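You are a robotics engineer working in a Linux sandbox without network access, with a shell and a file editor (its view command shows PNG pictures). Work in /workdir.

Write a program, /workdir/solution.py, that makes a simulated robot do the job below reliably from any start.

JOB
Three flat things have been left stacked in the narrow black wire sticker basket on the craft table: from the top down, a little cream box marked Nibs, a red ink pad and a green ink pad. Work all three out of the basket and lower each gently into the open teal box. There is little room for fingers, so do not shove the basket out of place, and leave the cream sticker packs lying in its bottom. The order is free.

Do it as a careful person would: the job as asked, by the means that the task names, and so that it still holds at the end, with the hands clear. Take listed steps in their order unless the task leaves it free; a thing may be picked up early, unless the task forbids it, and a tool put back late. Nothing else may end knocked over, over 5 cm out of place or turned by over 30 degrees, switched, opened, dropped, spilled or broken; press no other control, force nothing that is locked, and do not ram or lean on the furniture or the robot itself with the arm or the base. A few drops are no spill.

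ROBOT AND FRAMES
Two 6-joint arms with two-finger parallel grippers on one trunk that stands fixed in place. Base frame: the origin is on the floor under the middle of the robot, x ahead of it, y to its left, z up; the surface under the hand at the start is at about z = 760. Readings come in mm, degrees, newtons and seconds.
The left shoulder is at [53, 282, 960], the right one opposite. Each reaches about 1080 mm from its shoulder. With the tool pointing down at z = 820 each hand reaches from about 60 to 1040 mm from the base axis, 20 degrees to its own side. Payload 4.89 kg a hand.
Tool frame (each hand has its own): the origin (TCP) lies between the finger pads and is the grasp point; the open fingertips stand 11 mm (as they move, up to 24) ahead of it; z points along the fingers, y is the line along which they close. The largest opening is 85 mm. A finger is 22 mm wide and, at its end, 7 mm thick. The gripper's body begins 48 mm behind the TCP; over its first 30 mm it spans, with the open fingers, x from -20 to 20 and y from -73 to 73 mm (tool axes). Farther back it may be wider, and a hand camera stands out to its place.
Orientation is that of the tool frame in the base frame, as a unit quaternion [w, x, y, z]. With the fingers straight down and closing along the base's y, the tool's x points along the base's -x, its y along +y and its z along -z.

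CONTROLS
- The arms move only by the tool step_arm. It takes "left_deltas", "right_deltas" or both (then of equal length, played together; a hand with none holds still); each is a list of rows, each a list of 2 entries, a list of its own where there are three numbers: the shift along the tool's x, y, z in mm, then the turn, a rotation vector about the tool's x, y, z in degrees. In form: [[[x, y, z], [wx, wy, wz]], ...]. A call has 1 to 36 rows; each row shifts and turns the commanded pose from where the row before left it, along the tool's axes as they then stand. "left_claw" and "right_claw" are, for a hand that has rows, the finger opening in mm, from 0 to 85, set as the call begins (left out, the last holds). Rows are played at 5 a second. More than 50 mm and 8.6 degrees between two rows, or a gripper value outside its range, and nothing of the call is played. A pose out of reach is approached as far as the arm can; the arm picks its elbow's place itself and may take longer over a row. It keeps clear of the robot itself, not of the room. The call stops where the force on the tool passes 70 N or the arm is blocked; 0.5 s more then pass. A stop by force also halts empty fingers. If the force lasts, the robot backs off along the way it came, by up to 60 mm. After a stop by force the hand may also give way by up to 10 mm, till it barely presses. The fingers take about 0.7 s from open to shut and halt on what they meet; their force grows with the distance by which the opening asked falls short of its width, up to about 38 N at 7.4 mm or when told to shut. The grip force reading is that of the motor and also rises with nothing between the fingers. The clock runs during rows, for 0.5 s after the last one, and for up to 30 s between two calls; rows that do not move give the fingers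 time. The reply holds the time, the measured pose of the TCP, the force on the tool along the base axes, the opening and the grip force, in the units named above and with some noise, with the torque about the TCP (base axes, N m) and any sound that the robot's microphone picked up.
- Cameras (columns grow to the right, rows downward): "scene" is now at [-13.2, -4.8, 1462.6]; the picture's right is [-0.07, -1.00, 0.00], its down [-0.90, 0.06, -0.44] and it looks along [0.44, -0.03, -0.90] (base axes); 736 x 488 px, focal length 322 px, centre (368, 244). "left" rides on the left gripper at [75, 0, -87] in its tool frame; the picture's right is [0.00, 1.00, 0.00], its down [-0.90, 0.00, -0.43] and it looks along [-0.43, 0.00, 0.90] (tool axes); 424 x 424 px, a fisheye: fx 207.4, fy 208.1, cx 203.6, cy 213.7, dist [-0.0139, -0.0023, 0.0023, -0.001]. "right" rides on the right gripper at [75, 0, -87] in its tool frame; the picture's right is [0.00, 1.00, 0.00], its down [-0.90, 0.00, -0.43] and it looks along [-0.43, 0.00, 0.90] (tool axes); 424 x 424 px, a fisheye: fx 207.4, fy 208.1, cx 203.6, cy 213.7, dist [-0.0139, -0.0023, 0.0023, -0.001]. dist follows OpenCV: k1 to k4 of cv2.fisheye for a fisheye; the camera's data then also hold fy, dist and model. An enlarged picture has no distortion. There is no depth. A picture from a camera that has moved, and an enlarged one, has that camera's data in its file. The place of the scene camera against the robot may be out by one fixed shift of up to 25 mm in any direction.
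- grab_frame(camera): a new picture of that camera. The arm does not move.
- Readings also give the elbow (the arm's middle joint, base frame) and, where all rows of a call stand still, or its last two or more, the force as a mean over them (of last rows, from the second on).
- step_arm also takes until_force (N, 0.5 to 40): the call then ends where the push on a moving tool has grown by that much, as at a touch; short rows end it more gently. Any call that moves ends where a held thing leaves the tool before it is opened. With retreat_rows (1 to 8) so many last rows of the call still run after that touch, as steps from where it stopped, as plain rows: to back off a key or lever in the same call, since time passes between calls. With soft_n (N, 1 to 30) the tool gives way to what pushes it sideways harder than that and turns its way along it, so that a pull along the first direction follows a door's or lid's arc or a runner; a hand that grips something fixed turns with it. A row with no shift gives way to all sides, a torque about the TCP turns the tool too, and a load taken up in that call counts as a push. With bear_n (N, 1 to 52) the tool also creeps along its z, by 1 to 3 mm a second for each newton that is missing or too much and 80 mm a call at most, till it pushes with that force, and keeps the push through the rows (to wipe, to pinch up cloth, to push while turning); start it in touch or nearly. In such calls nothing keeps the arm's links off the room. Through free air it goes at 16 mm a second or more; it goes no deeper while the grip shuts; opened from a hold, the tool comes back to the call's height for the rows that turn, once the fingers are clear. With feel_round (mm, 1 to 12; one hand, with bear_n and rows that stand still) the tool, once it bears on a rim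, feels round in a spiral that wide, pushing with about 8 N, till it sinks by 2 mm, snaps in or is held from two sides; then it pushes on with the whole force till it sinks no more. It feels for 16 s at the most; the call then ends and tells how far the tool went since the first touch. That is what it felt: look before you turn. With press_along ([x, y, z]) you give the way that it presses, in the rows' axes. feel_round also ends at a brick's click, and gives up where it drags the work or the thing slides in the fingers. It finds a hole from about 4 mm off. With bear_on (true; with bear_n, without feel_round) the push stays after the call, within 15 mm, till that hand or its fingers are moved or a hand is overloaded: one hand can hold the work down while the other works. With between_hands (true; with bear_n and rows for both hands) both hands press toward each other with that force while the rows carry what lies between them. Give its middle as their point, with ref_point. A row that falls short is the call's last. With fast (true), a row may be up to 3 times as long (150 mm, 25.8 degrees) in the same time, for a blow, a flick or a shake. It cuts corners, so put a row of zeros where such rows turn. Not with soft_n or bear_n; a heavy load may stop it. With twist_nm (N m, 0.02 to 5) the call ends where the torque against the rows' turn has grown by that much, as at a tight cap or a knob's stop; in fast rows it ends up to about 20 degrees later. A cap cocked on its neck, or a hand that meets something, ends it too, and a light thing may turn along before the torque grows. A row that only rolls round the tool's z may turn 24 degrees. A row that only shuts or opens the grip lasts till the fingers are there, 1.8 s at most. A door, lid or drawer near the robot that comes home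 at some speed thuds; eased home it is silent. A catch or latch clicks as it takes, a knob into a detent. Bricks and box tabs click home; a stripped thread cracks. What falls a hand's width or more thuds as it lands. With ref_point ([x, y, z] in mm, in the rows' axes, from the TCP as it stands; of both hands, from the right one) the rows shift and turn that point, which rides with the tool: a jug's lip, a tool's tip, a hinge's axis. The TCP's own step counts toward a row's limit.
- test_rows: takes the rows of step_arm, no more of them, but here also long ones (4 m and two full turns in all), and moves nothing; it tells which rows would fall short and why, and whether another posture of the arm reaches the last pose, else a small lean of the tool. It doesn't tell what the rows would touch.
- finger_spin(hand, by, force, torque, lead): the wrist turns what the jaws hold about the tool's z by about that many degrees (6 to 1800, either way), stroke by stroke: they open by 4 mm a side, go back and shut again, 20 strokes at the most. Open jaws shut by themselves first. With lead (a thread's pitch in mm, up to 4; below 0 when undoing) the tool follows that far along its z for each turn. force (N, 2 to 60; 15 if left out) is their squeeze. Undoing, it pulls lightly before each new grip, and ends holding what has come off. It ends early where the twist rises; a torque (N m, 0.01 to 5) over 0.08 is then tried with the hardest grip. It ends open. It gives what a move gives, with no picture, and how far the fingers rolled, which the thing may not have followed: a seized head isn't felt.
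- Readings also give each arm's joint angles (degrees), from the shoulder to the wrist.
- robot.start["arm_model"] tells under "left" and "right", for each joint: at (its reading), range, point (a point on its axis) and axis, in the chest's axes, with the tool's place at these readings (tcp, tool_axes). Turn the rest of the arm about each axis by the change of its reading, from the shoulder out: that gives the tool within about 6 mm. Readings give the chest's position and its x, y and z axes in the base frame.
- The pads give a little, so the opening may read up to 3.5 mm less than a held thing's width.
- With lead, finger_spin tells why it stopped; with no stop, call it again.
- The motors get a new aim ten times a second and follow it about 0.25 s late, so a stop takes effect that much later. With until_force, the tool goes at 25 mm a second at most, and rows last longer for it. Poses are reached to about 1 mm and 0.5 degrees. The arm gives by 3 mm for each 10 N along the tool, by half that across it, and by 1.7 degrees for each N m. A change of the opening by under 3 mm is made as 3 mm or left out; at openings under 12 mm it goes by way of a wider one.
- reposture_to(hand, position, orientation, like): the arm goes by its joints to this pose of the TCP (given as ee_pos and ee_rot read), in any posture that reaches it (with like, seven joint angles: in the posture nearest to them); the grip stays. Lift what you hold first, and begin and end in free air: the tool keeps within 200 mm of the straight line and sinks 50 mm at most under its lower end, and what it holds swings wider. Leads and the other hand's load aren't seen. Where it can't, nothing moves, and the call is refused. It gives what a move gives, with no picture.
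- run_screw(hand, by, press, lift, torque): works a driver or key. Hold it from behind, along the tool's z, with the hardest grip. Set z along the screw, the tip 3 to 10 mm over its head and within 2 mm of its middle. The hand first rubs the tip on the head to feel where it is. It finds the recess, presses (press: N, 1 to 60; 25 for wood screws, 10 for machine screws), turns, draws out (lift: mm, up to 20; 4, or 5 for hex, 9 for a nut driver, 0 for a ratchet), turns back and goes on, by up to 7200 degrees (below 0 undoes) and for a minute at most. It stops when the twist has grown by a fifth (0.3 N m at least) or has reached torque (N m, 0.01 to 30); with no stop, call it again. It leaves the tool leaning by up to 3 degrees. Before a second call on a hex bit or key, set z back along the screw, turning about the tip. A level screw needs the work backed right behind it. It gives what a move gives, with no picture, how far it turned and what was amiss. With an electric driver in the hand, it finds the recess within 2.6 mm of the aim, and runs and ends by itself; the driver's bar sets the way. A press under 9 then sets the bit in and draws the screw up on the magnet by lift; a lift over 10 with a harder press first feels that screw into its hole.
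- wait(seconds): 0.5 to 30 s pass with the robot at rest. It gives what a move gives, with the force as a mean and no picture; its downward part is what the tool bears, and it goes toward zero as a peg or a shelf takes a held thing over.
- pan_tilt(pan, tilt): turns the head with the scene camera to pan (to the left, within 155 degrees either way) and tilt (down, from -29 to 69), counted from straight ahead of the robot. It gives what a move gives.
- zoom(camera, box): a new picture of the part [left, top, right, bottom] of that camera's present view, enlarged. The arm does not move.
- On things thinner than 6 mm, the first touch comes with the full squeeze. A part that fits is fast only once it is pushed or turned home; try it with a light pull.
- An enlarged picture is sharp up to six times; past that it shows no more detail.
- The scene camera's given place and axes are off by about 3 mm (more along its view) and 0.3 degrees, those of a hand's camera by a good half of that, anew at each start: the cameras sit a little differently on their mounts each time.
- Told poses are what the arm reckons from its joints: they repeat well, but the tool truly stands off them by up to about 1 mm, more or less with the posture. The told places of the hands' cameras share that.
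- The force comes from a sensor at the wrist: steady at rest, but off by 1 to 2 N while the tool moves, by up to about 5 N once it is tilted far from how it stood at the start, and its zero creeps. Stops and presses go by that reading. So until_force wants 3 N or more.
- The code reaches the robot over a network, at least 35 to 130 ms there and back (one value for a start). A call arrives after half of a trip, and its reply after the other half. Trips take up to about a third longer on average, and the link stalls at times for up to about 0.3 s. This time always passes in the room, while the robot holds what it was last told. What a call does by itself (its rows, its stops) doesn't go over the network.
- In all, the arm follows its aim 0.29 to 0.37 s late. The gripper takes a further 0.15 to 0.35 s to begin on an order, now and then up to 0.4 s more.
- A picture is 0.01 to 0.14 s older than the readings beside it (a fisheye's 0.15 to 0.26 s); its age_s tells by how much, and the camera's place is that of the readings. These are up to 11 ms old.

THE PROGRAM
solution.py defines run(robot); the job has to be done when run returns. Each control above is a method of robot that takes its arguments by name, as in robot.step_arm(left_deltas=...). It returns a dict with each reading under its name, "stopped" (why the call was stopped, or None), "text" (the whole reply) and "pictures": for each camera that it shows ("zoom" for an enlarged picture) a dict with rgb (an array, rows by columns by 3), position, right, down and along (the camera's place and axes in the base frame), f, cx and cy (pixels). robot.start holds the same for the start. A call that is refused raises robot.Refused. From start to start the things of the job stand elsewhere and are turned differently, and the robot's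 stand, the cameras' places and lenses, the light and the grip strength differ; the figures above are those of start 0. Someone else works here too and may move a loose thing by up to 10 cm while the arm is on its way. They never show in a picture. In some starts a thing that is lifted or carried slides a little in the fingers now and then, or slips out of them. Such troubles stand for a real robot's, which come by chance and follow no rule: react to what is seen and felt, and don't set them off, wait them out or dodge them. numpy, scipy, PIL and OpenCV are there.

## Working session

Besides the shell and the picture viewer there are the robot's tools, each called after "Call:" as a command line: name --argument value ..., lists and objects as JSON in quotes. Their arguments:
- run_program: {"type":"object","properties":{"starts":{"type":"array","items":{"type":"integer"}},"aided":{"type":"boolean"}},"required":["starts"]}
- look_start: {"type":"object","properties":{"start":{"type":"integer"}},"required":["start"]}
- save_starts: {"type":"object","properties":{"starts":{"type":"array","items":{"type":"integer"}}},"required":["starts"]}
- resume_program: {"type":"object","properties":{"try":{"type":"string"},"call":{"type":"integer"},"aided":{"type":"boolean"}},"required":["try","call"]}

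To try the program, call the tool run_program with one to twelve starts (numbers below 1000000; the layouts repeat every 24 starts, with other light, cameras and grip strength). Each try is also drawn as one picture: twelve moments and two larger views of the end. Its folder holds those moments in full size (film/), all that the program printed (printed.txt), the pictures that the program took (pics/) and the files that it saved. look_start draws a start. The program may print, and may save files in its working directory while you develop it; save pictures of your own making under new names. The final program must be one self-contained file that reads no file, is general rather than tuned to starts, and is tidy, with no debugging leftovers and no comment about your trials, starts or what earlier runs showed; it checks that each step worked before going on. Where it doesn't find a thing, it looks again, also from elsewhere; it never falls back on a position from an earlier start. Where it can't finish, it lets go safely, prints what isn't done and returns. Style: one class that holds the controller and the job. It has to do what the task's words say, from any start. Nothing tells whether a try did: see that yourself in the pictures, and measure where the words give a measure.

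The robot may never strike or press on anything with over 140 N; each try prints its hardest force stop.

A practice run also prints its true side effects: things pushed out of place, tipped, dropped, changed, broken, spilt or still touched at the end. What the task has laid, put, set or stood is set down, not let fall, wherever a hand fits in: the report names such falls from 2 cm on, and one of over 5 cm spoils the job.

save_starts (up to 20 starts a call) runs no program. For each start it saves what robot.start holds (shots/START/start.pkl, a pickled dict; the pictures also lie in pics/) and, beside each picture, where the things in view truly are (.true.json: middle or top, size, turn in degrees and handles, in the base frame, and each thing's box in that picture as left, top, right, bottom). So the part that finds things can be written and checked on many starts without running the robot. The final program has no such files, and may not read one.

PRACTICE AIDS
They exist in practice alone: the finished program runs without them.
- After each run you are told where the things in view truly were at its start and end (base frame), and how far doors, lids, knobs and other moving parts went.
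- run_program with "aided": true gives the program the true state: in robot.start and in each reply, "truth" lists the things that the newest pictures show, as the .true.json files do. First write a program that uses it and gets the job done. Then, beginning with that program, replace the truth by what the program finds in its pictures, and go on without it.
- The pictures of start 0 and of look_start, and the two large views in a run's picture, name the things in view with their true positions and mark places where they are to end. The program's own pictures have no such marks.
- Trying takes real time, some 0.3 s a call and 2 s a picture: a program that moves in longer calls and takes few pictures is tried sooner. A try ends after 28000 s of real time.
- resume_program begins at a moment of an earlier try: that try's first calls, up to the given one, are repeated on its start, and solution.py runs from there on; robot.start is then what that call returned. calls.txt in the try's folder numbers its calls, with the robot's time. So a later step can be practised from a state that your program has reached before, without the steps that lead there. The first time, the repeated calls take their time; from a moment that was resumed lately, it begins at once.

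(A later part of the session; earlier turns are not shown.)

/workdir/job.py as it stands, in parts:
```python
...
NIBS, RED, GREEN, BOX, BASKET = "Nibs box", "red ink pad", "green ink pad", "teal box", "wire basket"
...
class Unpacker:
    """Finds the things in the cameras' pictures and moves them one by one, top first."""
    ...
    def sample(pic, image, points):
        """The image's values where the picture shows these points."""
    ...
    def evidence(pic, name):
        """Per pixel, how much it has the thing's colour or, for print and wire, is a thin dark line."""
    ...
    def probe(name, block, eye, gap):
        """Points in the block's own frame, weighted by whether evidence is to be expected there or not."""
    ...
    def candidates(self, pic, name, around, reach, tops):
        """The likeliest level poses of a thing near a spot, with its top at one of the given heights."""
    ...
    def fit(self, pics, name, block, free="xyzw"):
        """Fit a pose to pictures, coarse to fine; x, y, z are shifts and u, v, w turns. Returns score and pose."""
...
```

```bash
cd /workdir; cp runs/004_start1/solution.py solution.py; cat runs/004_start{1,3,11}/printed.txt
```

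```text
LOST red ink pad [370.0, 131.0, 868.0] -180.0 0 at [402.6  -2.2 881.4]
LOST red ink pad [320.0, 130.0, 870.0] -180.0 1 at [358.6   5.5 882.4]
LOST green ink pad [320.0, 130.0, 799.0] 180.0 0 at [319.6 130.  868.1]
```

Call:
run_program --starts '[1,3]' --aided true

```text
start 1: the program ran to its end; ended at 69 s after 46 calls; force stops 0; side effects: none; picture: runs/014_start1/film.png
truly, at the start (base frame, mm): tin of nibs middle [370.0, 130.0, 830.0], turned 90.0 degrees; open gift box middle [422.0, -86.0, 800.0], turned -94.0 degrees; red ink pad middle [370.0, 130.0, 814.0], turned -180.0 degrees; green ink pad middle [370.0, 130.0, 799.0], turned -180.0 degrees; thick notebook middle [655.0, -35.0, 877.0], turned 100.0 degrees; corner rounder lever middle [404.0, -404.0, 1082.0], turned to -0.0 degrees (shut 0.0, open 82.0); sage notebook middle [620.0, 129.0, 864.0], turned 128.0 degrees; sage notebook middle [610.0, 121.0, 864.0], turned 128.0 degrees; sage notebook middle [600.0, 114.0, 864.0], turned 128.0 degrees; box of push pins middle [510.0, 160.0, 787.0], turned 95.0 degrees; corner rounder ram middle [422.0, -450.0, 987.0], slid to -0.0 (shut 0.0, open 70.0); wire easel middle [611.0, 122.0, 825.0], turned 128.0 degrees; wire basket middle [375.0, 125.0, 795.0], turned 90.0 degrees; sticker pack middle [375.0, 125.0, 785.0], turned 90.0 degrees; corner rounder die middle [422.0, -450.0, 872.0], slid to -0.0 (shut 0.0, open 34.0); sticker pack middle [375.0, 125.0, 771.0], turned 88.0 degrees
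truly, at the end (base frame, mm): tin of nibs middle [422.0, -86.0, 772.0], turned 86.0 degrees; open gift box middle [422.0, -86.0, 800.0], turned -94.0 degrees; red ink pad middle [422.0, -85.0, 787.0], turned 176.0 degrees; green ink pad middle [421.0, -86.0, 802.0], turned 176.0 degrees; thick notebook middle [655.0, -35.0, 877.0], turned 100.0 degrees; wire basket middle [375.0, 125.0, 795.0], turned 90.0 degrees; sticker pack middle [375.0, 125.0, 785.0], turned 90.0 degrees; sticker pack middle [375.0, 125.0, 771.0], turned 88.0 degrees; sage notebook middle [600.0, 114.0, 864.0], turned 128.0 degrees; sage notebook middle [610.0, 121.0, 864.0], turned 128.0 degrees; box of push pins middle [510.0, 160.0, 787.0], turned 95.0 degrees; sage notebook middle [620.0, 129.0, 864.0], turned 128.0 degrees; corner rounder lever middle [404.0, -404.0, 1082.0], turned to -0.0 degrees (shut 0.0, open 82.0); wire easel middle [611.0, 122.0, 825.0], turned 128.0 degrees; corner rounder ram middle [422.0, -450.0, 987.0], slid to -0.0 (shut 0.0, open 70.0); eyelet setter lever middle [394.0, -634.0, 1068.0], turned to -0.0 degrees (shut 0.0, open 82.0)
truly, parts that move: corner rounder lever turns from 0 (shut) to 82 (open) degrees: -0 at the start, -0 to -0 on the way, -0 at the end; corner rounder ram slides from 0 (shut) to 70 (open) mm: -0 at the start, -0 to -0 on the way, -0 at the end; corner rounder die slides from 0 (shut) to 34 (open) mm: -0 at the start, -0 to -0 on the way, -0 at the end; eyelet setter lever turns from 0 (shut) to 82 (open) degrees: -0 at the start, -0 to -0 on the way, -0 at the end; eyelet setter ram slides from 0 (shut) to 70 (open) mm: -0 at the start, -0 to -0 on the way, -0 at the end

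start 3: the program ran to its end; ended at 71 s after 46 calls; force stops 0; side effects: none; picture: runs/014_start3/film.png
truly, at the start (base frame, mm): tin of nibs middle [320.0, 130.0, 830.0], turned 90.0 degrees; open gift box middle [412.0, -163.0, 800.0], turned 90.0 degrees; red ink pad middle [320.0, 130.0, 814.0], turned -180.0 degrees; green ink pad middle [320.0, 130.0, 799.0], turned -180.0 degrees; sage notebook middle [570.0, 129.0, 864.0], turned 128.0 degrees; sage notebook middle [560.0, 121.0, 864.0], turned 128.0 degrees; sage notebook middle [550.0, 114.0, 864.0], turned 128.0 degrees; box of push pins middle [460.0, 160.0, 787.0], turned 95.0 degrees; memo pad middle [700.0, -390.0, 764.0], turned 86.0 degrees; wire easel middle [560.0, 122.0, 825.0], turned 128.0 degrees; thick notebook middle [605.0, -35.0, 877.0], turned 100.0 degrees; corner rounder lever middle [354.0, -404.0, 1082.0], turned to -0.0 degrees (shut 0.0, open 82.0); corner rounder ram middle [372.0, -450.0, 987.0], slid to -0.0 (shut 0.0, open 70.0); memo pad middle [710.0, -500.0, 764.0], turned 89.0 degrees; wire basket middle [325.0, 125.0, 795.0], turned 90.0 degrees; sticker pack middle [325.0, 125.0, 785.0], turned 90.0 degrees
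truly, at the end (base frame, mm): tin of nibs middle [413.0, -163.0, 772.0], turned 90.0 degrees; open gift box middle [412.0, -163.0, 800.0], turned 90.0 degrees; red ink pad middle [412.0, -164.0, 787.0], turned 180.0 degrees; green ink pad middle [413.0, -162.0, 802.0], turned 180.0 degrees; thick notebook middle [605.0, -35.0, 877.0], turned 100.0 degrees; corner rounder lever middle [354.0, -404.0, 1082.0], turned to -0.0 degrees (shut 0.0, open 82.0); corner rounder ram middle [372.0, -450.0, 987.0], slid to -0.0 (shut 0.0, open 70.0); corner rounder die middle [373.0, -450.0, 872.0], slid to -0.0 (shut 0.0, open 34.0); corner rounder middle [369.0, -450.0, 869.0], turned 90.0 degrees; sage notebook middle [550.0, 114.0, 864.0], turned 128.0 degrees; sage notebook middle [560.0, 121.0, 864.0], turned 128.0 degrees; wire basket middle [325.0, 125.0, 795.0], turned 90.0 degrees; sticker pack middle [325.0, 125.0, 785.0], turned 90.0 degrees; sage notebook middle [570.0, 129.0, 864.0], turned 128.0 degrees; sticker pack middle [325.0, 125.0, 771.0], turned 88.0 degrees; wire easel middle [560.0, 122.0, 825.0], turned 128.0 degrees
truly, parts that move: corner rounder lever turns from 0 (shut) to 82 (open) degrees: -0 at the start, -0 to -0 on the way, -0 at the end; corner rounder ram slides from 0 (shut) to 70 (open) mm: -0 at the start, -0 to -0 on the way, -0 at the end; corner rounder die slides from 0 (shut) to 34 (open) mm: -0 at the start, -0 to -0 on the way, -0 at the end
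```

```bash
cd /workdir; python - <<'E'
import pickle,cv2,numpy as np,glob
ims=[]
for r in sorted(glob.glob('runs/009_*')):
    for e in pickle.load(open(r+'/log.pkl','rb')):
        if e['tag'] in('dropB0','dropB1'):
            im=e['pic']['rgb'].copy(); cv2.putText(im,r[-2:]+e['tag'],(5,20),0,0.7,(255,255,0),2); ims.append(im)
while len(ims)%4: ims.append(ims[0]*0)
cv2.imwrite('/tmp/m.png',np.vstack([np.hstack(ims[i:i+4]) for i in range(0,len(ims),4)])[...,::-1])
E
```

```text
(no output)
```

View /tmp/m.png

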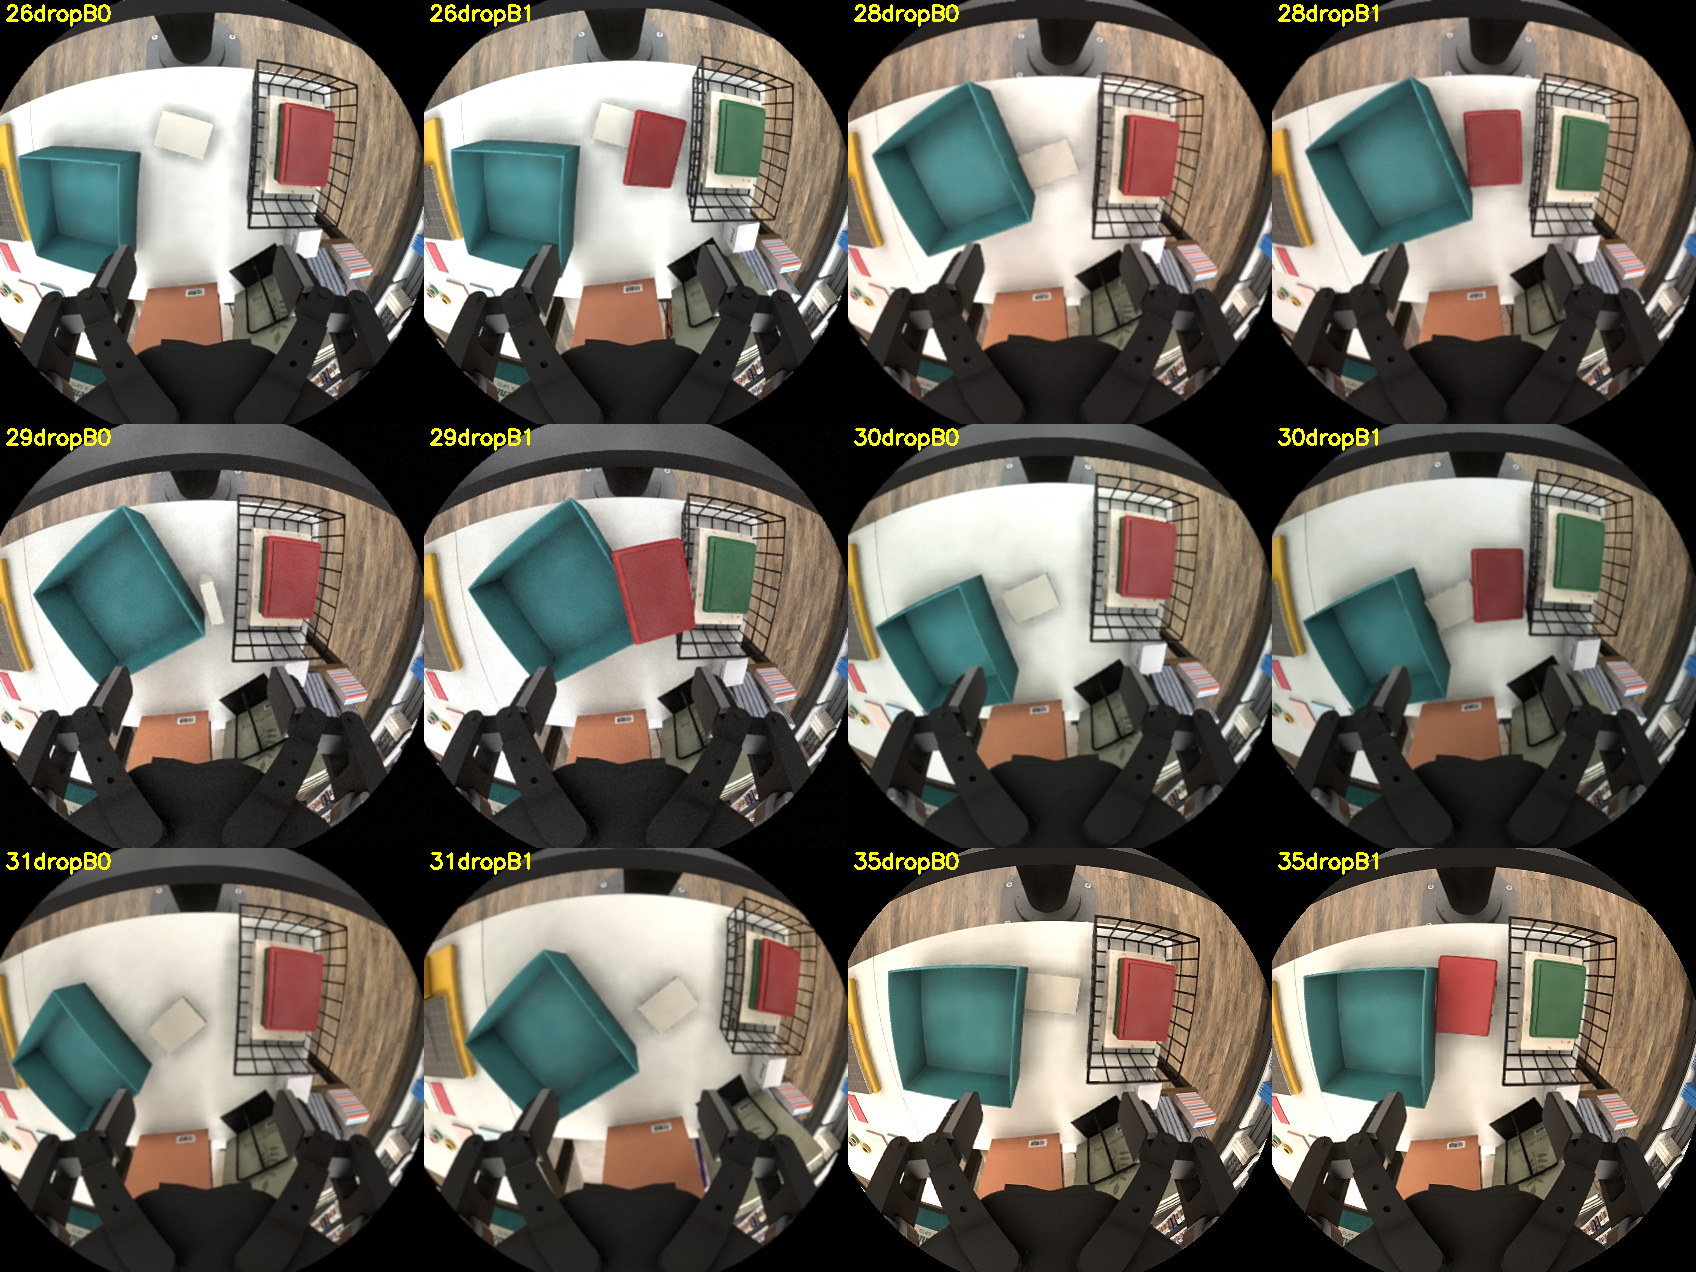

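```bash
cd /workdir; python - <<'E'
import pickle,cv2,numpy as np,glob
ims=[]
for r in sorted(glob.glob('runs/009_*')):
    for e in pickle.load(open(r+'/log.pkl','rb')):
        if e['tag'] in('dropB0',):
            rgb=e['pic']['rgb'].astype(np.float32); high,low=rgb.max(2),rgb.min(2)
            white = rgb[(high > np.percentile(high, 75)) & (high < 252) & (low > 0.8 * high)]
            rgb*=white.mean()/np.median(white,axis=0)
            b=cv2.GaussianBlur(rgb,(0,0),0.8); R,G,B=cv2.split(b); hi=b.max(2)
            yel=(np.minimum(R,G)-B)/(hi+1); sat=(hi-b.min(2))/(hi+1)
            ev=np.clip((yel-0.015)/0.05,0,1)*(sat<0.25)*(hi>0.35*white.mean())
            ims.append(np.vstack([e['pic']['rgb'][40:280,60:364],cv2.cvtColor((ev*255).astype(np.uint8),cv2.COLOR_GRAY2RGB)[40:280,60:364]]))
cv2.imwrite('/tmp/m.png',np.hstack(ims)[...,::-1])
E
cat > t4.py <<'E'
import pickle,glob,numpy as np,job
from job import *
class R: start={}
u=Unpacker(R)
def ncc(pic,b,px):
    gap=px*np.linalg.norm(pic['position']-b.centre)/pic['f']; im=cv2.GaussianBlur(u.evidence(pic,BASKET),(0,0),px/2)
    p,w=u.probe(BASKET,b,pic['position'],gap); f=u.sample(pic,im,p@b.axes.T+b.centre)[0]
    return np.corrcoef(f,w)[0,1]
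for r in sorted(glob.glob('runs/013_*')):
    P=pickle.load(open(r+'/pics.pkl','rb')); t=np.array(P[-1]['T']['wire basket']['centre']); s=r[-7:]
    for i in (0,2,3):
        pic=P[i]['pic']; F=[u.fit([pic],BASKET,b,'xyw') for b in u.candidates(pic,BASKET,(550,0),500,[829])]
        T=[(sc,ncc(pic,b,1.5)) for sc,b in F if np.linalg.norm((b.centre-t)[:2])<(5 if i else 27)]; O=[(sc,ncc(pic,b,1.5)) for sc,b in F if np.linalg.norm((b.centre-t)[:2])>(5 if i else 27)]
        s+=f" | {np.max(T or [(0,0)],0).round(2)} {np.max(O or [(0,0)],0).round(2)}"
    print(s)
E
python t4.py
```

```text
_start0 | [0.16 0.53] [0.14 0.45] | [0.11 0.57] [0.1  0.51] | [0.09 0.48] [0.08 0.39]
start10 | [0.22 0.62] [0.17 0.44] | [0.15 0.61] [0.14 0.59] | [0.27 0.53] [0.2  0.38]
start11 | [0.24 0.59] [0.2  0.53] | [0.25 0.69] [0.21 0.6 ] | [0.29 0.59] [0.28 0.49]
_start2 | [0.23 0.61] [0.17 0.51] | [0.21 0.7 ] [0.17 0.64] | [0.33 0.63] [0.26 0.46]
start25 | [0.25 0.55] [0.2 0.5] | [0.14 0.58] [0.13 0.57] | [0.31 0.6 ] [0.23 0.43]
_start3 | [0.22 0.61] [0.16 0.47] | [0.21 0.69] [0.18 0.62] | [0.33 0.61] [0.26 0.46]
_start4 | [0.22 0.53] [0.16 0.45] | [0.27 0.71] [0.22 0.62] | [0.36 0.63] [0.26 0.44]
_start5 | [0.22 0.59] [0.17 0.46] | [0.18 0.67] [0.15 0.57] | [0.35 0.62] [0.25 0.44]
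_start6 | [0.19 0.49] [0.15 0.41] | [0.23 0.7 ] [0.19 0.61] | [0.38 0.68] [0.28 0.48]
_start7 | [0.21 0.58] [0.16 0.4 ] | [0.17 0.63] [0.15 0.58] | [0.14 0.25] [0.16 0.34]
_start8 | [0.21 0.5 ] [0.18 0.43] | [0.15 0.63] [0.14 0.56] | [0.13 0.23] [0.16 0.34]
_start9 | [0.3 0.6] [0.23 0.5 ] | [0.25 0.64] [0.2 0.6] | [0.38 0.65] [0.27 0.45]
```

View /tmp/m.png

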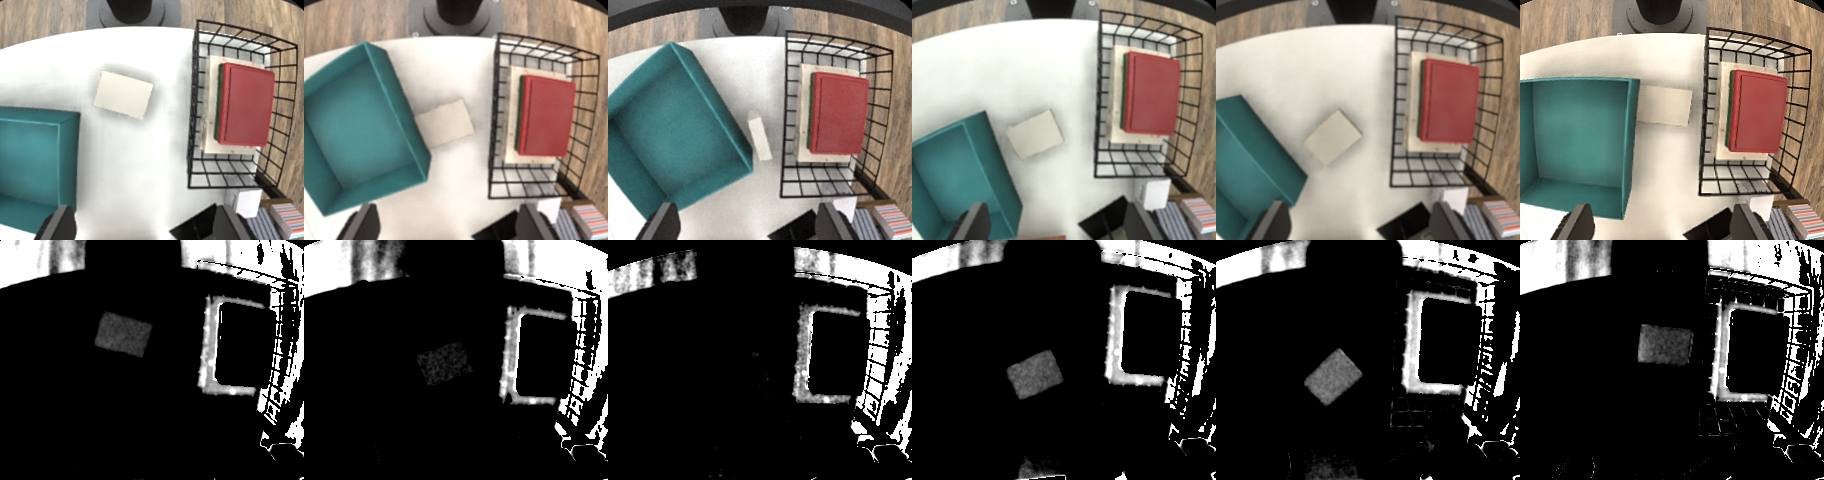

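```bash
cd /workdir && ls && cat job.py
```

```text
L.sh
aided1.py
aided2.py
aided_drop.py
cam.py
dev.py
dump.py
job.py
m.png
mklabel.py
mont.py
pics
rel.py
rel2.py
runs
shots
solution.py
start0
t1.py
t2.py
t3.py
t4.py
vis.py
"""Work the Nibs box and two ink pads out of the wire basket and lower them into the teal box.

Lengths are in mm and angles in degrees, in the base frame. The left hand does the job, pointing down.
"""
from collections import namedtuple
from itertools import product

import cv2
import numpy as np
from scipy.optimize import minimize
from scipy.spatial.transform import Rotation

Block = namedtuple("Block", "centre axes size")
Grasp = namedtuple("Grasp", "spot yaw width opening room")

NIBS, RED, GREEN, BOX, BASKET = "Nibs box", "red ink pad", "green ink pad", "teal box", "wire basket"
THINGS = (NIBS, RED, GREEN)
SIZE = {NIBS: (50, 70, 16), RED: (100, 72, 15), GREEN: (100, 72, 15), BOX: (170, 170, 80), BASKET: (192, 132, 69)}
PAD_ROUNDING = (1, 1, 3)  # how far a pad's visible outline lies inside its bounding block
PAD_LID = 2.5             # height of a pad's lid, which is narrower than its body
WALL = {BOX: (1.5, 0), BASKET: (0, 10)}  # inset of the wall's middle at the rim, and taper to the foot
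BOX_FLOOR = 4
TABLE = 760
HUE = {RED: (358, 14, 0.28), GREEN: (138, 24, 0.14), BOX: (186, 19, 0.22)}  # hue, spread, least saturation
ENOUGH = {NIBS: 0.65, RED: 0.5, GREEN: 0.5, BOX: 0.4, BASKET: 0.13}  # least score of a true match

# The print on the Nibs box, in cells of 2 mm.
LABEL = (
    " ...    .  ## .#+              ",
    " +##   +#. ++ .#+              ",
    " +##+  +#.    .#+ ..     ..    ",
    " +###  +#. ## .##+##+  .####.  ",
    " +#.#+ +#. ## .##. +#. #+  ++  ",
    " +# +#.+#. ## .##  .#+ ##+.    ",
    " +#  #++#. ##  #+  .#+ .####+  ",
    " +#  .###. ##  ##  .#+    .##  ",
    " +#   ###. ##  ##. +#. #+  +#  ",
    " .+   .##. ##  ##+##+  +####.  ",
    "                  ..     ..    ",
    "                               ",
    "                               ",
    "                         . .   ",
    "   .+#..                 +.+   ",
    "     +  + + +++.+. +.+++ +.+   ",
    "     +  + +.+  +.+ +++.# +.+   ",
    "     +  + +.+  + ++.+... +.+   ",
    "     +  +.+.+  + ++ .+.+ +.+   ",
    "     .   .            .        ",
    "                               ",
    "                               ",
)

# The fingertips' reach ahead of the TCP by opening, and a finger's thickness by height above the TCP.
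TIP_REACH = ((0, 20.5, 40.5, 50.5, 60.5, 72.4, 76.4, 80.5, 85.3), (24.1, 24.4, 22.7, 21, 18.8, 15.7, 14.3, 12.8, 11))
FINGER = ((-10, 20, 27, 35), (8, 13, 20, 31))
WIDE_OPEN, FEELER = 85, 20
YAW_RANGE = (-185, 115)
LOOK_HEIGHT, TRAVEL_HEIGHT = TABLE + 170, TABLE + 340
UP = np.array([0.0, 0.0, 1.0])


class Unpacker:
    """Finds the things in the cameras' pictures and moves them one by one, top first."""

    def __init__(self, robot):
        self.robot = robot
        self.state = robot.start
        self.aim = {}
        self.camera_shift = np.zeros(3)
        self.seen = {}
        self.packed = []

    # ---------------------------------------------------------------- geometry

    @staticmethod
    def turn(yaw):
        return Rotation.from_euler("z", yaw, degrees=True).as_matrix()

    @staticmethod
    def heading(direction):
        return np.degrees(np.arctan2(direction[1], direction[0]))

    @staticmethod
    def top(block):
        return block.centre[2] + np.abs(block.axes[2]) @ block.size / 2

    @staticmethod
    def at(spot, height):
        return np.array([spot[0], spot[1], height], float)

    @staticmethod
    def tip_reach(opening):
        return np.interp(opening, *TIP_REACH)

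    def inside(self, point, holder):
        """Whether a point lies within the basket or the box."""
        block = self.seen[holder]
        return bool(np.all(np.abs(block.axes.T @ (point - block.centre)) < block.size / 2))

    # ------------------------------------------------------------------ motion

    def pose(self, hand="left"):
        w, x, y, z = self.state[hand + "_ee_rot"]
        return np.array(self.state[hand + "_ee_pos"], float), Rotation.from_quat([x, y, z, w]).as_matrix()

    def yaw(self):
        """The hand's turn about the vertical; at 0 its camera is on the robot's side."""
        return (self.heading(-self.pose()[1][:, 0]) + 215) % 360 - 215

    def play(self, stops, hand="left", claw=None, step=40, **options):
        """Take the hand through (position, yaw) stops. Returns why it was halted, or None."""
        position, axes = self.aim.pop(hand, None) or self.pose(hand)
        rows = []
        for goal, yaw in stops:
            spin = Rotation.from_matrix(axes.T @ self.turn(yaw) @ np.diag([-1, 1, -1])).as_rotvec(degrees=True)
            count = int(max(np.linalg.norm(goal - position) / step, np.linalg.norm(spin) / 8)) + 1
            for _ in range(count):
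                rows.append([(axes.T @ (goal - position) / count).tolist(), (spin / count).tolist()])
                axes = axes @ Rotation.from_rotvec(spin / count, degrees=True).as_matrix()
            position = goal
        if claw is not None:
            options[hand + "_claw"] = float(claw)
        for first in range(0, len(rows), 36):
            self.state = self.robot.step_arm(**{hand + "_deltas": rows[first:first + 36]}, **options)
            if self.state["stopped"]:
                return self.state["stopped"]
        if np.linalg.norm(self.pose(hand)[0] - position) < 4:
            self.aim[hand] = position, axes
        return None

    def move(self, goal, yaw=None, claw=None):
        """Move through free air, and make sure that the hand got there."""
        yaw = self.yaw() if yaw is None else yaw
        for _ in range(2):
            halfway = [((self.pose()[0] + goal) / 2, (self.yaw() + yaw) / 2)] if abs(yaw - self.yaw()) > 120 else []
            halted = self.play(halfway + [(goal, yaw)], claw=claw)
            if halted:
                raise RuntimeError(halted)
            if np.linalg.norm(self.pose()[0] - goal) < 4:
                return
        raise RuntimeError("the hand does not get to where it should go")

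    def plumb(self, height):
        """The point at this height straight over or under the hand's aim."""
        return self.at((self.aim.get("left") or self.pose())[0], height)

    def rise(self, height):
        if self.pose()[0][2] < height - 3:
            self.move(self.plumb(height))

    def lower(self, height, force, step=5):
        """Sink slowly to a height. Returns whether the hand met something on the way."""
        return bool(self.play([(self.plumb(height), self.yaw())], step=step, until_force=force))

    def set_opening(self, opening):
        self.state = self.robot.step_arm(left_deltas=[[[0, 0, 0], [0, 0, 0]]] * 3, left_claw=float(opening))

    def holding(self, width):
        return abs(self.state["left_opening"] - width) < 4 and self.state["left_grip_force"] > 10

    # ------------------------------------------------------------------ vision

    def picture(self):
        pic = dict(self.robot.grab_frame(camera="left")["pictures"]["left"])
        pic["position"] = pic["position"] + self.pose()[1] @ self.camera_shift
        return pic

    @staticmethod
    def sample(pic, image, points):
        """The image's values where the picture shows these points."""
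        rays = points - pic["position"]
        x, y, z = rays @ pic["right"], rays @ pic["down"], rays @ pic["along"]
        if pic.get("model") == "fisheye":
            radius = np.hypot(x, y) + 1e-9
            angle = np.arctan2(radius, z)
            scale = angle * np.polyval([*pic["dist"][::-1], 1], angle * angle) / radius
        else:
            scale = 1 / np.maximum(z, 1e-3)
        cols, rows = pic["cx"] + pic["f"] * x * scale, pic["cy"] + pic.get("fy", pic["f"]) * y * scale
        return cv2.remap(image, *(np.atleast_2d(c).astype(np.float32) for c in (cols, rows)), cv2.INTER_LINEAR)

    @staticmethod
    def evidence(pic, name):
        """Per pixel, how much it has the thing's colour or, for print and wire, is a thin dark line."""
        if name not in pic:
            rgb = pic["rgb"].astype(np.float32)
            high, low = rgb.max(2), rgb.min(2)
            if name in HUE:
                white = rgb[(high > np.percentile(high, 75)) & (high < 252) & (low > 0.8 * high)]
                if len(white) > 100:
                    rgb *= white.mean() / np.median(white, axis=0)
                hue, saturation, value = cv2.split(cv2.cvtColor(cv2.GaussianBlur(rgb, (0, 0), 0.6), cv2.COLOR_RGB2HSV))
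                middle, spread, least = HUE[name]
                near = np.abs((hue - middle + 180) % 360 - 180) < spread
                pic[name] = (near & (saturation > least) & (saturation * value > 9)).astype(np.float32)
            else:
                ground = cv2.morphologyEx(high, cv2.MORPH_CLOSE, np.ones((15, 15), np.uint8))
                pic[name] = (ground - high) / (ground + 20)
        return pic[name]

    @staticmethod
    def probe(name, block, eye, gap):
        """Points in the block's own frame, weighted by whether evidence is to be expected there or not."""
        half = block.size / 2 - (PAD_ROUNDING if name in (RED, GREEN) else 0)
        if name == NIBS:
            ink = np.array([[" .+#".index(c) for c in row] for row in LABEL], np.float32)
            ink = cv2.GaussianBlur(ink, (0, 0), gap / 4)
            cells = 2.0 * np.indices(ink.shape).reshape(2, -1).T - np.array(ink.shape) + 1
            return np.c_[cells, np.full(len(cells), half[2])], ink.ravel() - ink.mean()
        eye = block.axes.T @ (eye - block.centre)
        points, outward = [], []
        for (k, i, j), a, b in product(((0, 1, 2), (1, 0, 2), (2, 0, 1)), (-1, 1), (-1, 1)):
            on_rim = k < 2 and b > 0
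            on_outline = (a * eye[i] > half[i]) != (b * eye[j] > half[j])
            if on_rim if name == BASKET else on_outline:
                edge = np.zeros((int(half[k] / 1.5), 3))
                edge[:, k] = np.linspace(-0.88, 0.88, len(edge)) * half[k]
                edge[:, [i, j]] = a * half[i], b * half[j]
                normal = np.cross(np.eye(3)[k], edge[0] - eye)
                points.append(edge)
                outward.append(np.tile(normal * np.sign(normal @ edge[0]) / np.linalg.norm(normal), (len(edge), 1)))
        points, outward = np.vstack(points), np.vstack(outward) * gap
        offsets, weights = ((0, -2, 2), (1, -0.5, -0.5)) if name == BASKET else ((-1, 1), (1, -1))
        return np.vstack([points + o * outward for o in offsets]), np.repeat(weights, len(points)) / len(points)

    def candidates(self, pic, name, around, reach, tops):
        """The likeliest level poses of a thing near a spot, with its top at one of the given heights."""
        size = np.array(SIZE[name], float)
        cell, gap, yaws = {NIBS: (2, 4, range(0, 360, 10)), BOX: (4, 8, range(0, 90, 6)),
                           BASKET: (2.5, 2.5, range(0, 180, 3))}.get(name, (2.5, 5, range(0, 180, 9)))
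        margin = int((np.hypot(*size[:2]) / 2 + 2 * gap) / cell) + 2
        span = int(reach / cell) + margin
        grid = (np.moveaxis(np.indices((2 * span + 1,) * 2), 0, -1) - span) * cell + np.asarray(around)[:2]
        points, weights = self.probe(name, Block(np.zeros(3), np.eye(3), size), 1e4 * UP, gap)
        blur = gap / 2 * pic["f"] / np.linalg.norm(pic["position"] - self.at(around, np.mean(tops)))
        image = cv2.GaussianBlur(self.evidence(pic, name), (0, 0), blur / 2 if name == NIBS else blur)
        plans = [self.sample(pic, image, np.dstack([grid, np.full(grid.shape[:2], top)])) for top in tops]
        peaks = []
        for yaw in yaws:
            stencil, area = np.zeros((2, 2 * margin + 1, 2 * margin + 1), np.float32)
            cells = tuple(np.rint((points @ self.turn(yaw).T)[:, :2] / cell).astype(int).T + margin)
            np.add.at(stencil, cells, weights)
            np.add.at(area, cells, 1 / len(weights))
            for top, plan in zip(tops, plans):
                scores = cv2.matchTemplate(plan, stencil, cv2.TM_CCORR)
                if name == NIBS:
                    mean, square = (cv2.matchTemplate(p, area, cv2.TM_CCORR) for p in (plan, plan * plan))
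                    scores /= np.sqrt(np.abs(square - mean * mean) + 1e-3)
                for _ in range(3):
                    _, score, _, (col, row) = cv2.minMaxLoc(scores)
                    cv2.circle(scores, (col, row), 5, -1, -1)
                    peaks.append((score, self.at(grid[row + margin, col + margin], top - size[2] / 2), yaw))
        chosen = []
        for _, centre, yaw in sorted(peaks, key=lambda peak: -peak[0]):
            if len(chosen) < 5 and all(np.linalg.norm((centre - other.centre)[:2]) > 12 for other in chosen):
                chosen.append(Block(centre, self.turn(yaw), size))
        return chosen

    def scorer(self, pics, name, block, pixels):
        """A function that tells how well each picture agrees with a pose close to the block's."""
        views = []
        for pic in pics:
            gap = pixels * np.linalg.norm(pic["position"] - block.centre) / pic["f"]
            image = cv2.GaussianBlur(self.evidence(pic, name), (0, 0), pixels / 2)
            views.append((pic, image, *self.probe(name, block, pic["position"], gap)))

        def scores(pose):
            result = []
            for pic, image, points, weights in views:
                found = self.sample(pic, image, points @ pose.axes.T + pose.centre)[0]
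                norm = np.linalg.norm(found - found.mean()) * np.linalg.norm(weights) + 1e-6 if name == NIBS else 1
                result.append(found @ weights / norm)
            return np.array(result)
        return scores

    def fit(self, pics, name, block, free="xyzw"):
        """Fit a pose to pictures, coarse to fine; x, y, z are shifts and u, v, w turns. Returns score and pose."""
        def moved(start, values):
            change = np.zeros(6)
            change[["xyzuvw".index(c) for c in free]] = values
            spin = Rotation.from_rotvec(change[3:], degrees=True).as_matrix()
            return Block(start.centre + change[:3], spin @ start.axes, start.size)

        for pixels in (5, 3, 1.5) if name in HUE else (2.5, 1.5):
            scores = self.scorer(pics, name, block, pixels)
            simplex = np.vstack([np.zeros(len(free)), pixels * np.eye(len(free))])
            best = minimize(lambda values: -scores(moved(block, values)).sum(), simplex[0], method="Nelder-Mead",
                            options={"initial_simplex": simplex, "xatol": 0.1, "fatol": 1e-3})
            block = moved(block, best.x)
        return scores(block).min(), block

    def detect(self, pic, name, around, reach):
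        """The thing's pose as one picture shows it, or None."""
        if name in THINGS:
            tops, free = range(TABLE + 15, TABLE + 100, 14), "xyzw"
        else:
            tops, free = [self.top(self.seen[name]) if name in self.seen else TABLE + SIZE[name][2]], "xyw"
        fits = [self.fit([pic], name, block, free) for block in self.candidates(pic, name, around, reach, tops)]
        if name == BASKET and name not in self.seen:
            fits = [fit for fit in fits if self.shows_pads(pic, fit[1])]
        score, block = max(fits, key=lambda fit: fit[0], default=(0, None))
        return block if score > ENOUGH[name] else None

    def shows_pads(self, pic, basket):
        points = (np.indices((21, 13, 1)).reshape(3, -1).T - (10, 6, 0)) * 5.0 @ basket.axes.T + basket.centre + 15 * UP
        return sum(self.sample(pic, self.evidence(pic, name), points).mean() for name in (RED, GREEN)) > 0.1

    # ----------------------------------------------------------------- finding

    def look(self, spot, height=LOOK_HEIGHT, yaw=0):
        """A picture with the open hand over a spot."""
        self.rise(min(height, LOOK_HEIGHT))
        self.move(self.at(spot, height), yaw, WIDE_OPEN)
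        return self.picture()

    def overviews(self):
        """Pictures of the table: by the head, then by the hand from high up, then by the turned head."""
        self.rise(TRAVEL_HEIGHT)
        yield dict(self.robot.grab_frame(camera="scene")["pictures"]["scene"])
        for spot in ((450, 250), (450, 0), (650, 150)):
            yield self.look(spot, TRAVEL_HEIGHT + 100)
        for pan, tilt in ((25, 55), (-25, 55), (0, 40)):
            self.state = self.robot.pan_tilt(pan=pan, tilt=tilt)
            yield dict(self.robot.grab_frame(camera="scene")["pictures"]["scene"])

    def survey(self, *names):
        """Find the basket or the box from afar and confirm each from above."""
        missing = list(names)
        for overview in self.overviews():
            for name in tuple(missing):
                block = self.detect(overview, name, (550, 0), 500)
                if block is not None:
                    block = self.detect(self.look(block.centre, TRAVEL_HEIGHT), name, block.centre, 150)
                if block is not None:
                    self.seen[name] = block
                    missing.remove(name)
            if not missing:
                return
        raise RuntimeError(f"the {missing[0]} is not to be seen")

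    def calibrate(self):
        """Measure the hand camera's sideways mounting error: it changes sign when the hand is turned round."""
        for _ in range(2):
            basket, places = self.seen[BASKET], []
            for yaw in (90, -90):
                pic = self.look(basket.centre, yaw=yaw)
                score, basket = self.fit([pic], BASKET, self.detect(pic, BASKET, basket.centre, 120) or basket)
                places.append(basket.centre if score > ENOUGH[BASKET] else np.full(3, np.nan))
            shift = self.at((places[0] - places[1]) / 2, 0)
            if np.linalg.norm(shift) < 8:
                self.camera_shift += self.pose()[1].T @ shift
                self.seen[BASKET] = basket._replace(centre=basket.centre + shift)
                return
            self.survey(BASKET)

    def update(self, pic, name):
        """Bring the pose of the basket or the box up to date. Returns whether the picture shows it."""
        score, block = self.fit([pic], name, self.seen[name], "xyw")
        if score < 1.5 * ENOUGH[name]:
            block = self.detect(pic, name, self.seen[name].centre, 130)
        if block is not None:
            self.seen[name] = block
        return block is not None

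    def locate(self, name, spot):
        """Find a thing, first at a spot, then round the basket and the box; fit it in two views."""
        basket, box = self.seen[BASKET].centre, self.seen[BOX].centre
        between = (basket + box) / 2
        for place, height in ((spot, LOOK_HEIGHT), (between, LOOK_HEIGHT + 50), (basket, LOOK_HEIGHT + 50),
                              (box, LOOK_HEIGHT + 50), (between, TRAVEL_HEIGHT)):
            first = self.look(place + (30, 0, 0), height)
            block = self.detect(first, name, place, height - TABLE)
            if block is None:
                continue
            second = self.look(block.centre, LOOK_HEIGHT - 30)
            score, block = self.fit([first, second], name, block)
            if score > ENOUGH[name]:
                for holder in (BASKET, BOX):
                    if np.linalg.norm(self.seen[holder].centre - block.centre) < 200:
                        self.update(second, holder)
                return block
        return None

    # ---------------------------------------------------------------- grasping

    def walls(self):
        """Points on the walls of the basket and the box."""
        along = np.linspace(-1, 1, 50)
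        ring = np.vstack([np.c_[along, np.full(50, side)][:, order] for side in (-1, 1) for order in ([0, 1], [1, 0])])
        points = []
        for (name, (inset, taper)), level in product(WALL.items(), np.linspace(0, 1, 5)):
            centre, axes, size = self.seen[name]
            outline = np.c_[ring * (size[:2] / 2 - inset - taper * level), np.full(len(ring), (0.5 - level) * size[2])]
            points.append(outline @ axes.T + centre)
        return np.vstack(points)

    def clearance(self, walls, spot, yaw, opening):
        """The least room between the walls and a hand that comes straight down to a spot."""
        x, y, height = ((walls - spot) @ self.turn(yaw)).T
        beside = np.maximum(np.abs(x) - np.interp(height, (15, 27), (11, 20)),
                            np.abs(y) - opening / 2 - np.interp(height, *FINGER))
        fingers = np.maximum(beside, -self.tip_reach(opening) - height)
        camera = np.maximum.reduce([np.abs(x + 60) - 45, np.abs(y) - 30, 55 - height])
        return min(fingers.min(), camera.min()) - 1.5

    def grip_depth(self, name, block):
        """As deep as the fingers can go without taking hold of what the thing lies on."""
        on_pad = name != GREEN and self.inside(block.centre, BASKET)
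        return block.size[2] + ((PAD_LID - 1 if name == NIBS else 1) if on_pad else 0)

    def plan_grasp(self, name, block):
        """The grasp across the thing's sides that leaves the fingers most room."""
        walls, options = self.walls(), []
        walls = walls[np.linalg.norm((walls - block.centre)[:, :2], axis=1) < 170]
        walls = np.vstack([walls, block.centre - 1000 * UP])
        for across in (0, 1):
            width, length = block.size[across], block.size[1 - across]
            if width > WIDE_OPEN - 8:
                continue
            height = self.top(block) - self.grip_depth(name, block) + self.tip_reach(width)
            facing = self.heading(block.axes[:, across]) % 180 - 90
            yaws = [yaw for yaw in facing + np.array([-180, 0, 180]) if YAW_RANGE[0] < yaw < YAW_RANGE[1]]
            for yaw, slide, aside, spare in product(yaws, np.linspace(-0.3, 0.3, 7) * length, range(-4, 5), (7, 10, 13)):
                spot = self.at(block.centre + self.turn(yaw) @ (slide, aside, 0), height)
                room = min(self.clearance(walls, spot, yaw, width + spare), spare / 2 - abs(aside))
                cost = abs(slide) / 20 + abs(yaw) / 120 + abs(aside) / 10 + across * -0.5
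                options.append((min(room, 4) - cost, Grasp(spot, yaw, width, width + spare, room)))
        return max(options, key=lambda option: option[0])[1]

    def feel_top(self, block, yaw):
        """Touch the thing's top with the nearly shut fingers. Returns the block at its true height."""
        expected = self.top(block) + self.tip_reach(FEELER)
        self.move(self.at(block.centre, self.pose()[0][2]), yaw, FEELER)
        self.move(self.at(block.centre, expected + 14))
        if not self.lower(expected - 12, force=3, step=3):
            raise RuntimeError("the fingers felt nothing where the thing was seen")
        felt = self.pose()[0][2] - self.tip_reach(self.state["left_opening"])
        self.rise(self.pose()[0][2] + 8)
        return block._replace(centre=block.centre + (felt - self.top(block)) * UP)

    def pick(self, name, block):
        grasp = self.plan_grasp(name, block)
        if grasp.room < 0:
            raise RuntimeError("there is no room for the fingers")
        felt = self.feel_top(block, grasp.yaw)
        above = self.pose()[0][2]
        self.set_opening(grasp.opening)
        score, now = self.fit([self.picture()], name, block)
        if score < 0.7 * ENOUGH[name] or np.linalg.norm(now.centre - block.centre) > 8:
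            raise RuntimeError("the thing is no longer where it was")
        spot = grasp.spot + felt.centre - block.centre
        self.move(self.at(spot, above), grasp.yaw)
        if self.lower(spot[2], force=5) and self.pose()[0][2] > spot[2] + 1.5:
            raise RuntimeError("a finger met something on the way down")
        self.set_opening(0)
        if not self.holding(grasp.width):
            self.set_opening(grasp.opening)
            raise RuntimeError("the fingers did not close on the thing")
        return grasp._replace(spot=spot)

    # ----------------------------------------------------------------- the job

    def square_to_box(self):
        return (self.heading(self.seen[BOX].axes[:, 0]) - self.yaw() + 45) % 90 - 45 + self.yaw()

    def carry(self, name, grasp):
        """Lift the held thing just over the rims and lower it onto whatever lies in the middle of the box."""
        hang = self.tip_reach(grasp.width)
        height = self.top(self.seen[BOX]) + hang + 16
        stops = [(self.at(grasp.spot, height), grasp.yaw)] * 2
        for _ in range(4):
            target = self.seen[BOX].centre
            halted = self.play(stops + [(self.at(target, height), self.square_to_box())], step=45)
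            if halted or not self.holding(grasp.width):
                raise RuntimeError("the thing slipped")
            stops = []
            if self.update(self.picture(), BOX) and np.linalg.norm(self.seen[BOX].centre - target) < 4:
                break
        else:
            raise RuntimeError("the box is not where it was")
        pile = self.top(self.seen[BOX]) - SIZE[BOX][2] + BOX_FLOOR + sum(SIZE[other][2] for other in self.packed)
        self.move(self.at(self.seen[BOX].centre, pile + hang + 20))
        if not self.lower(pile + hang - 45, force=3.5) or not self.holding(grasp.width):
            raise RuntimeError("the thing did not come to rest in the box")
        self.set_opening(grasp.width + 9)

    def let_go(self):
        """Put down whatever is still in the fingers and get the hand clear."""
        self.state = self.robot.wait(seconds=1)
        if self.state["left_opening"] > 8 and self.state["left_grip_force"] > 10:
            self.lower(TABLE, force=3.5)
            self.set_opening(min(self.state["left_opening"] + 9, WIDE_OPEN))
        self.rise(LOOK_HEIGHT)

    def transfer(self, name):
        """Get one thing into the box, starting afresh whenever a step fails."""
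        spot = self.seen[BASKET].centre
        for _ in range(8):
            try:
                block = self.locate(name, spot)
                if block is None:
                    return
                if self.inside(block.centre, BOX):
                    self.packed.append(name)
                    return
                self.carry(name, self.pick(name, block))
            except RuntimeError as trouble:
                print(f"{name}: {trouble}; looking again")
                self.let_go()
            spot = self.pose()[0]

    def park_right_hand(self):
        position = self.pose("right")[0]
        height = max(position[2], TABLE + 490)
        self.play([(self.at(position, height), 0), (np.array([650, -450, height]), 0)], hand="right")

    def run(self):
        try:
            self.park_right_hand()
            self.survey(BOX, BASKET)
            self.calibrate()
            for name in THINGS:
                self.transfer(name)
            self.rise(LOOK_HEIGHT + 80)
        except (RuntimeError, self.robot.Refused) as trouble:
            print(f"Stopping: {trouble}")
            self.let_go()
        missing = [name for name in THINGS if name not in self.packed]
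        print("Not in the teal box: " + ", ".join(missing) if missing else "All three things lie in the teal box.")


def run(robot):
    Unpacker(robot).run()
```

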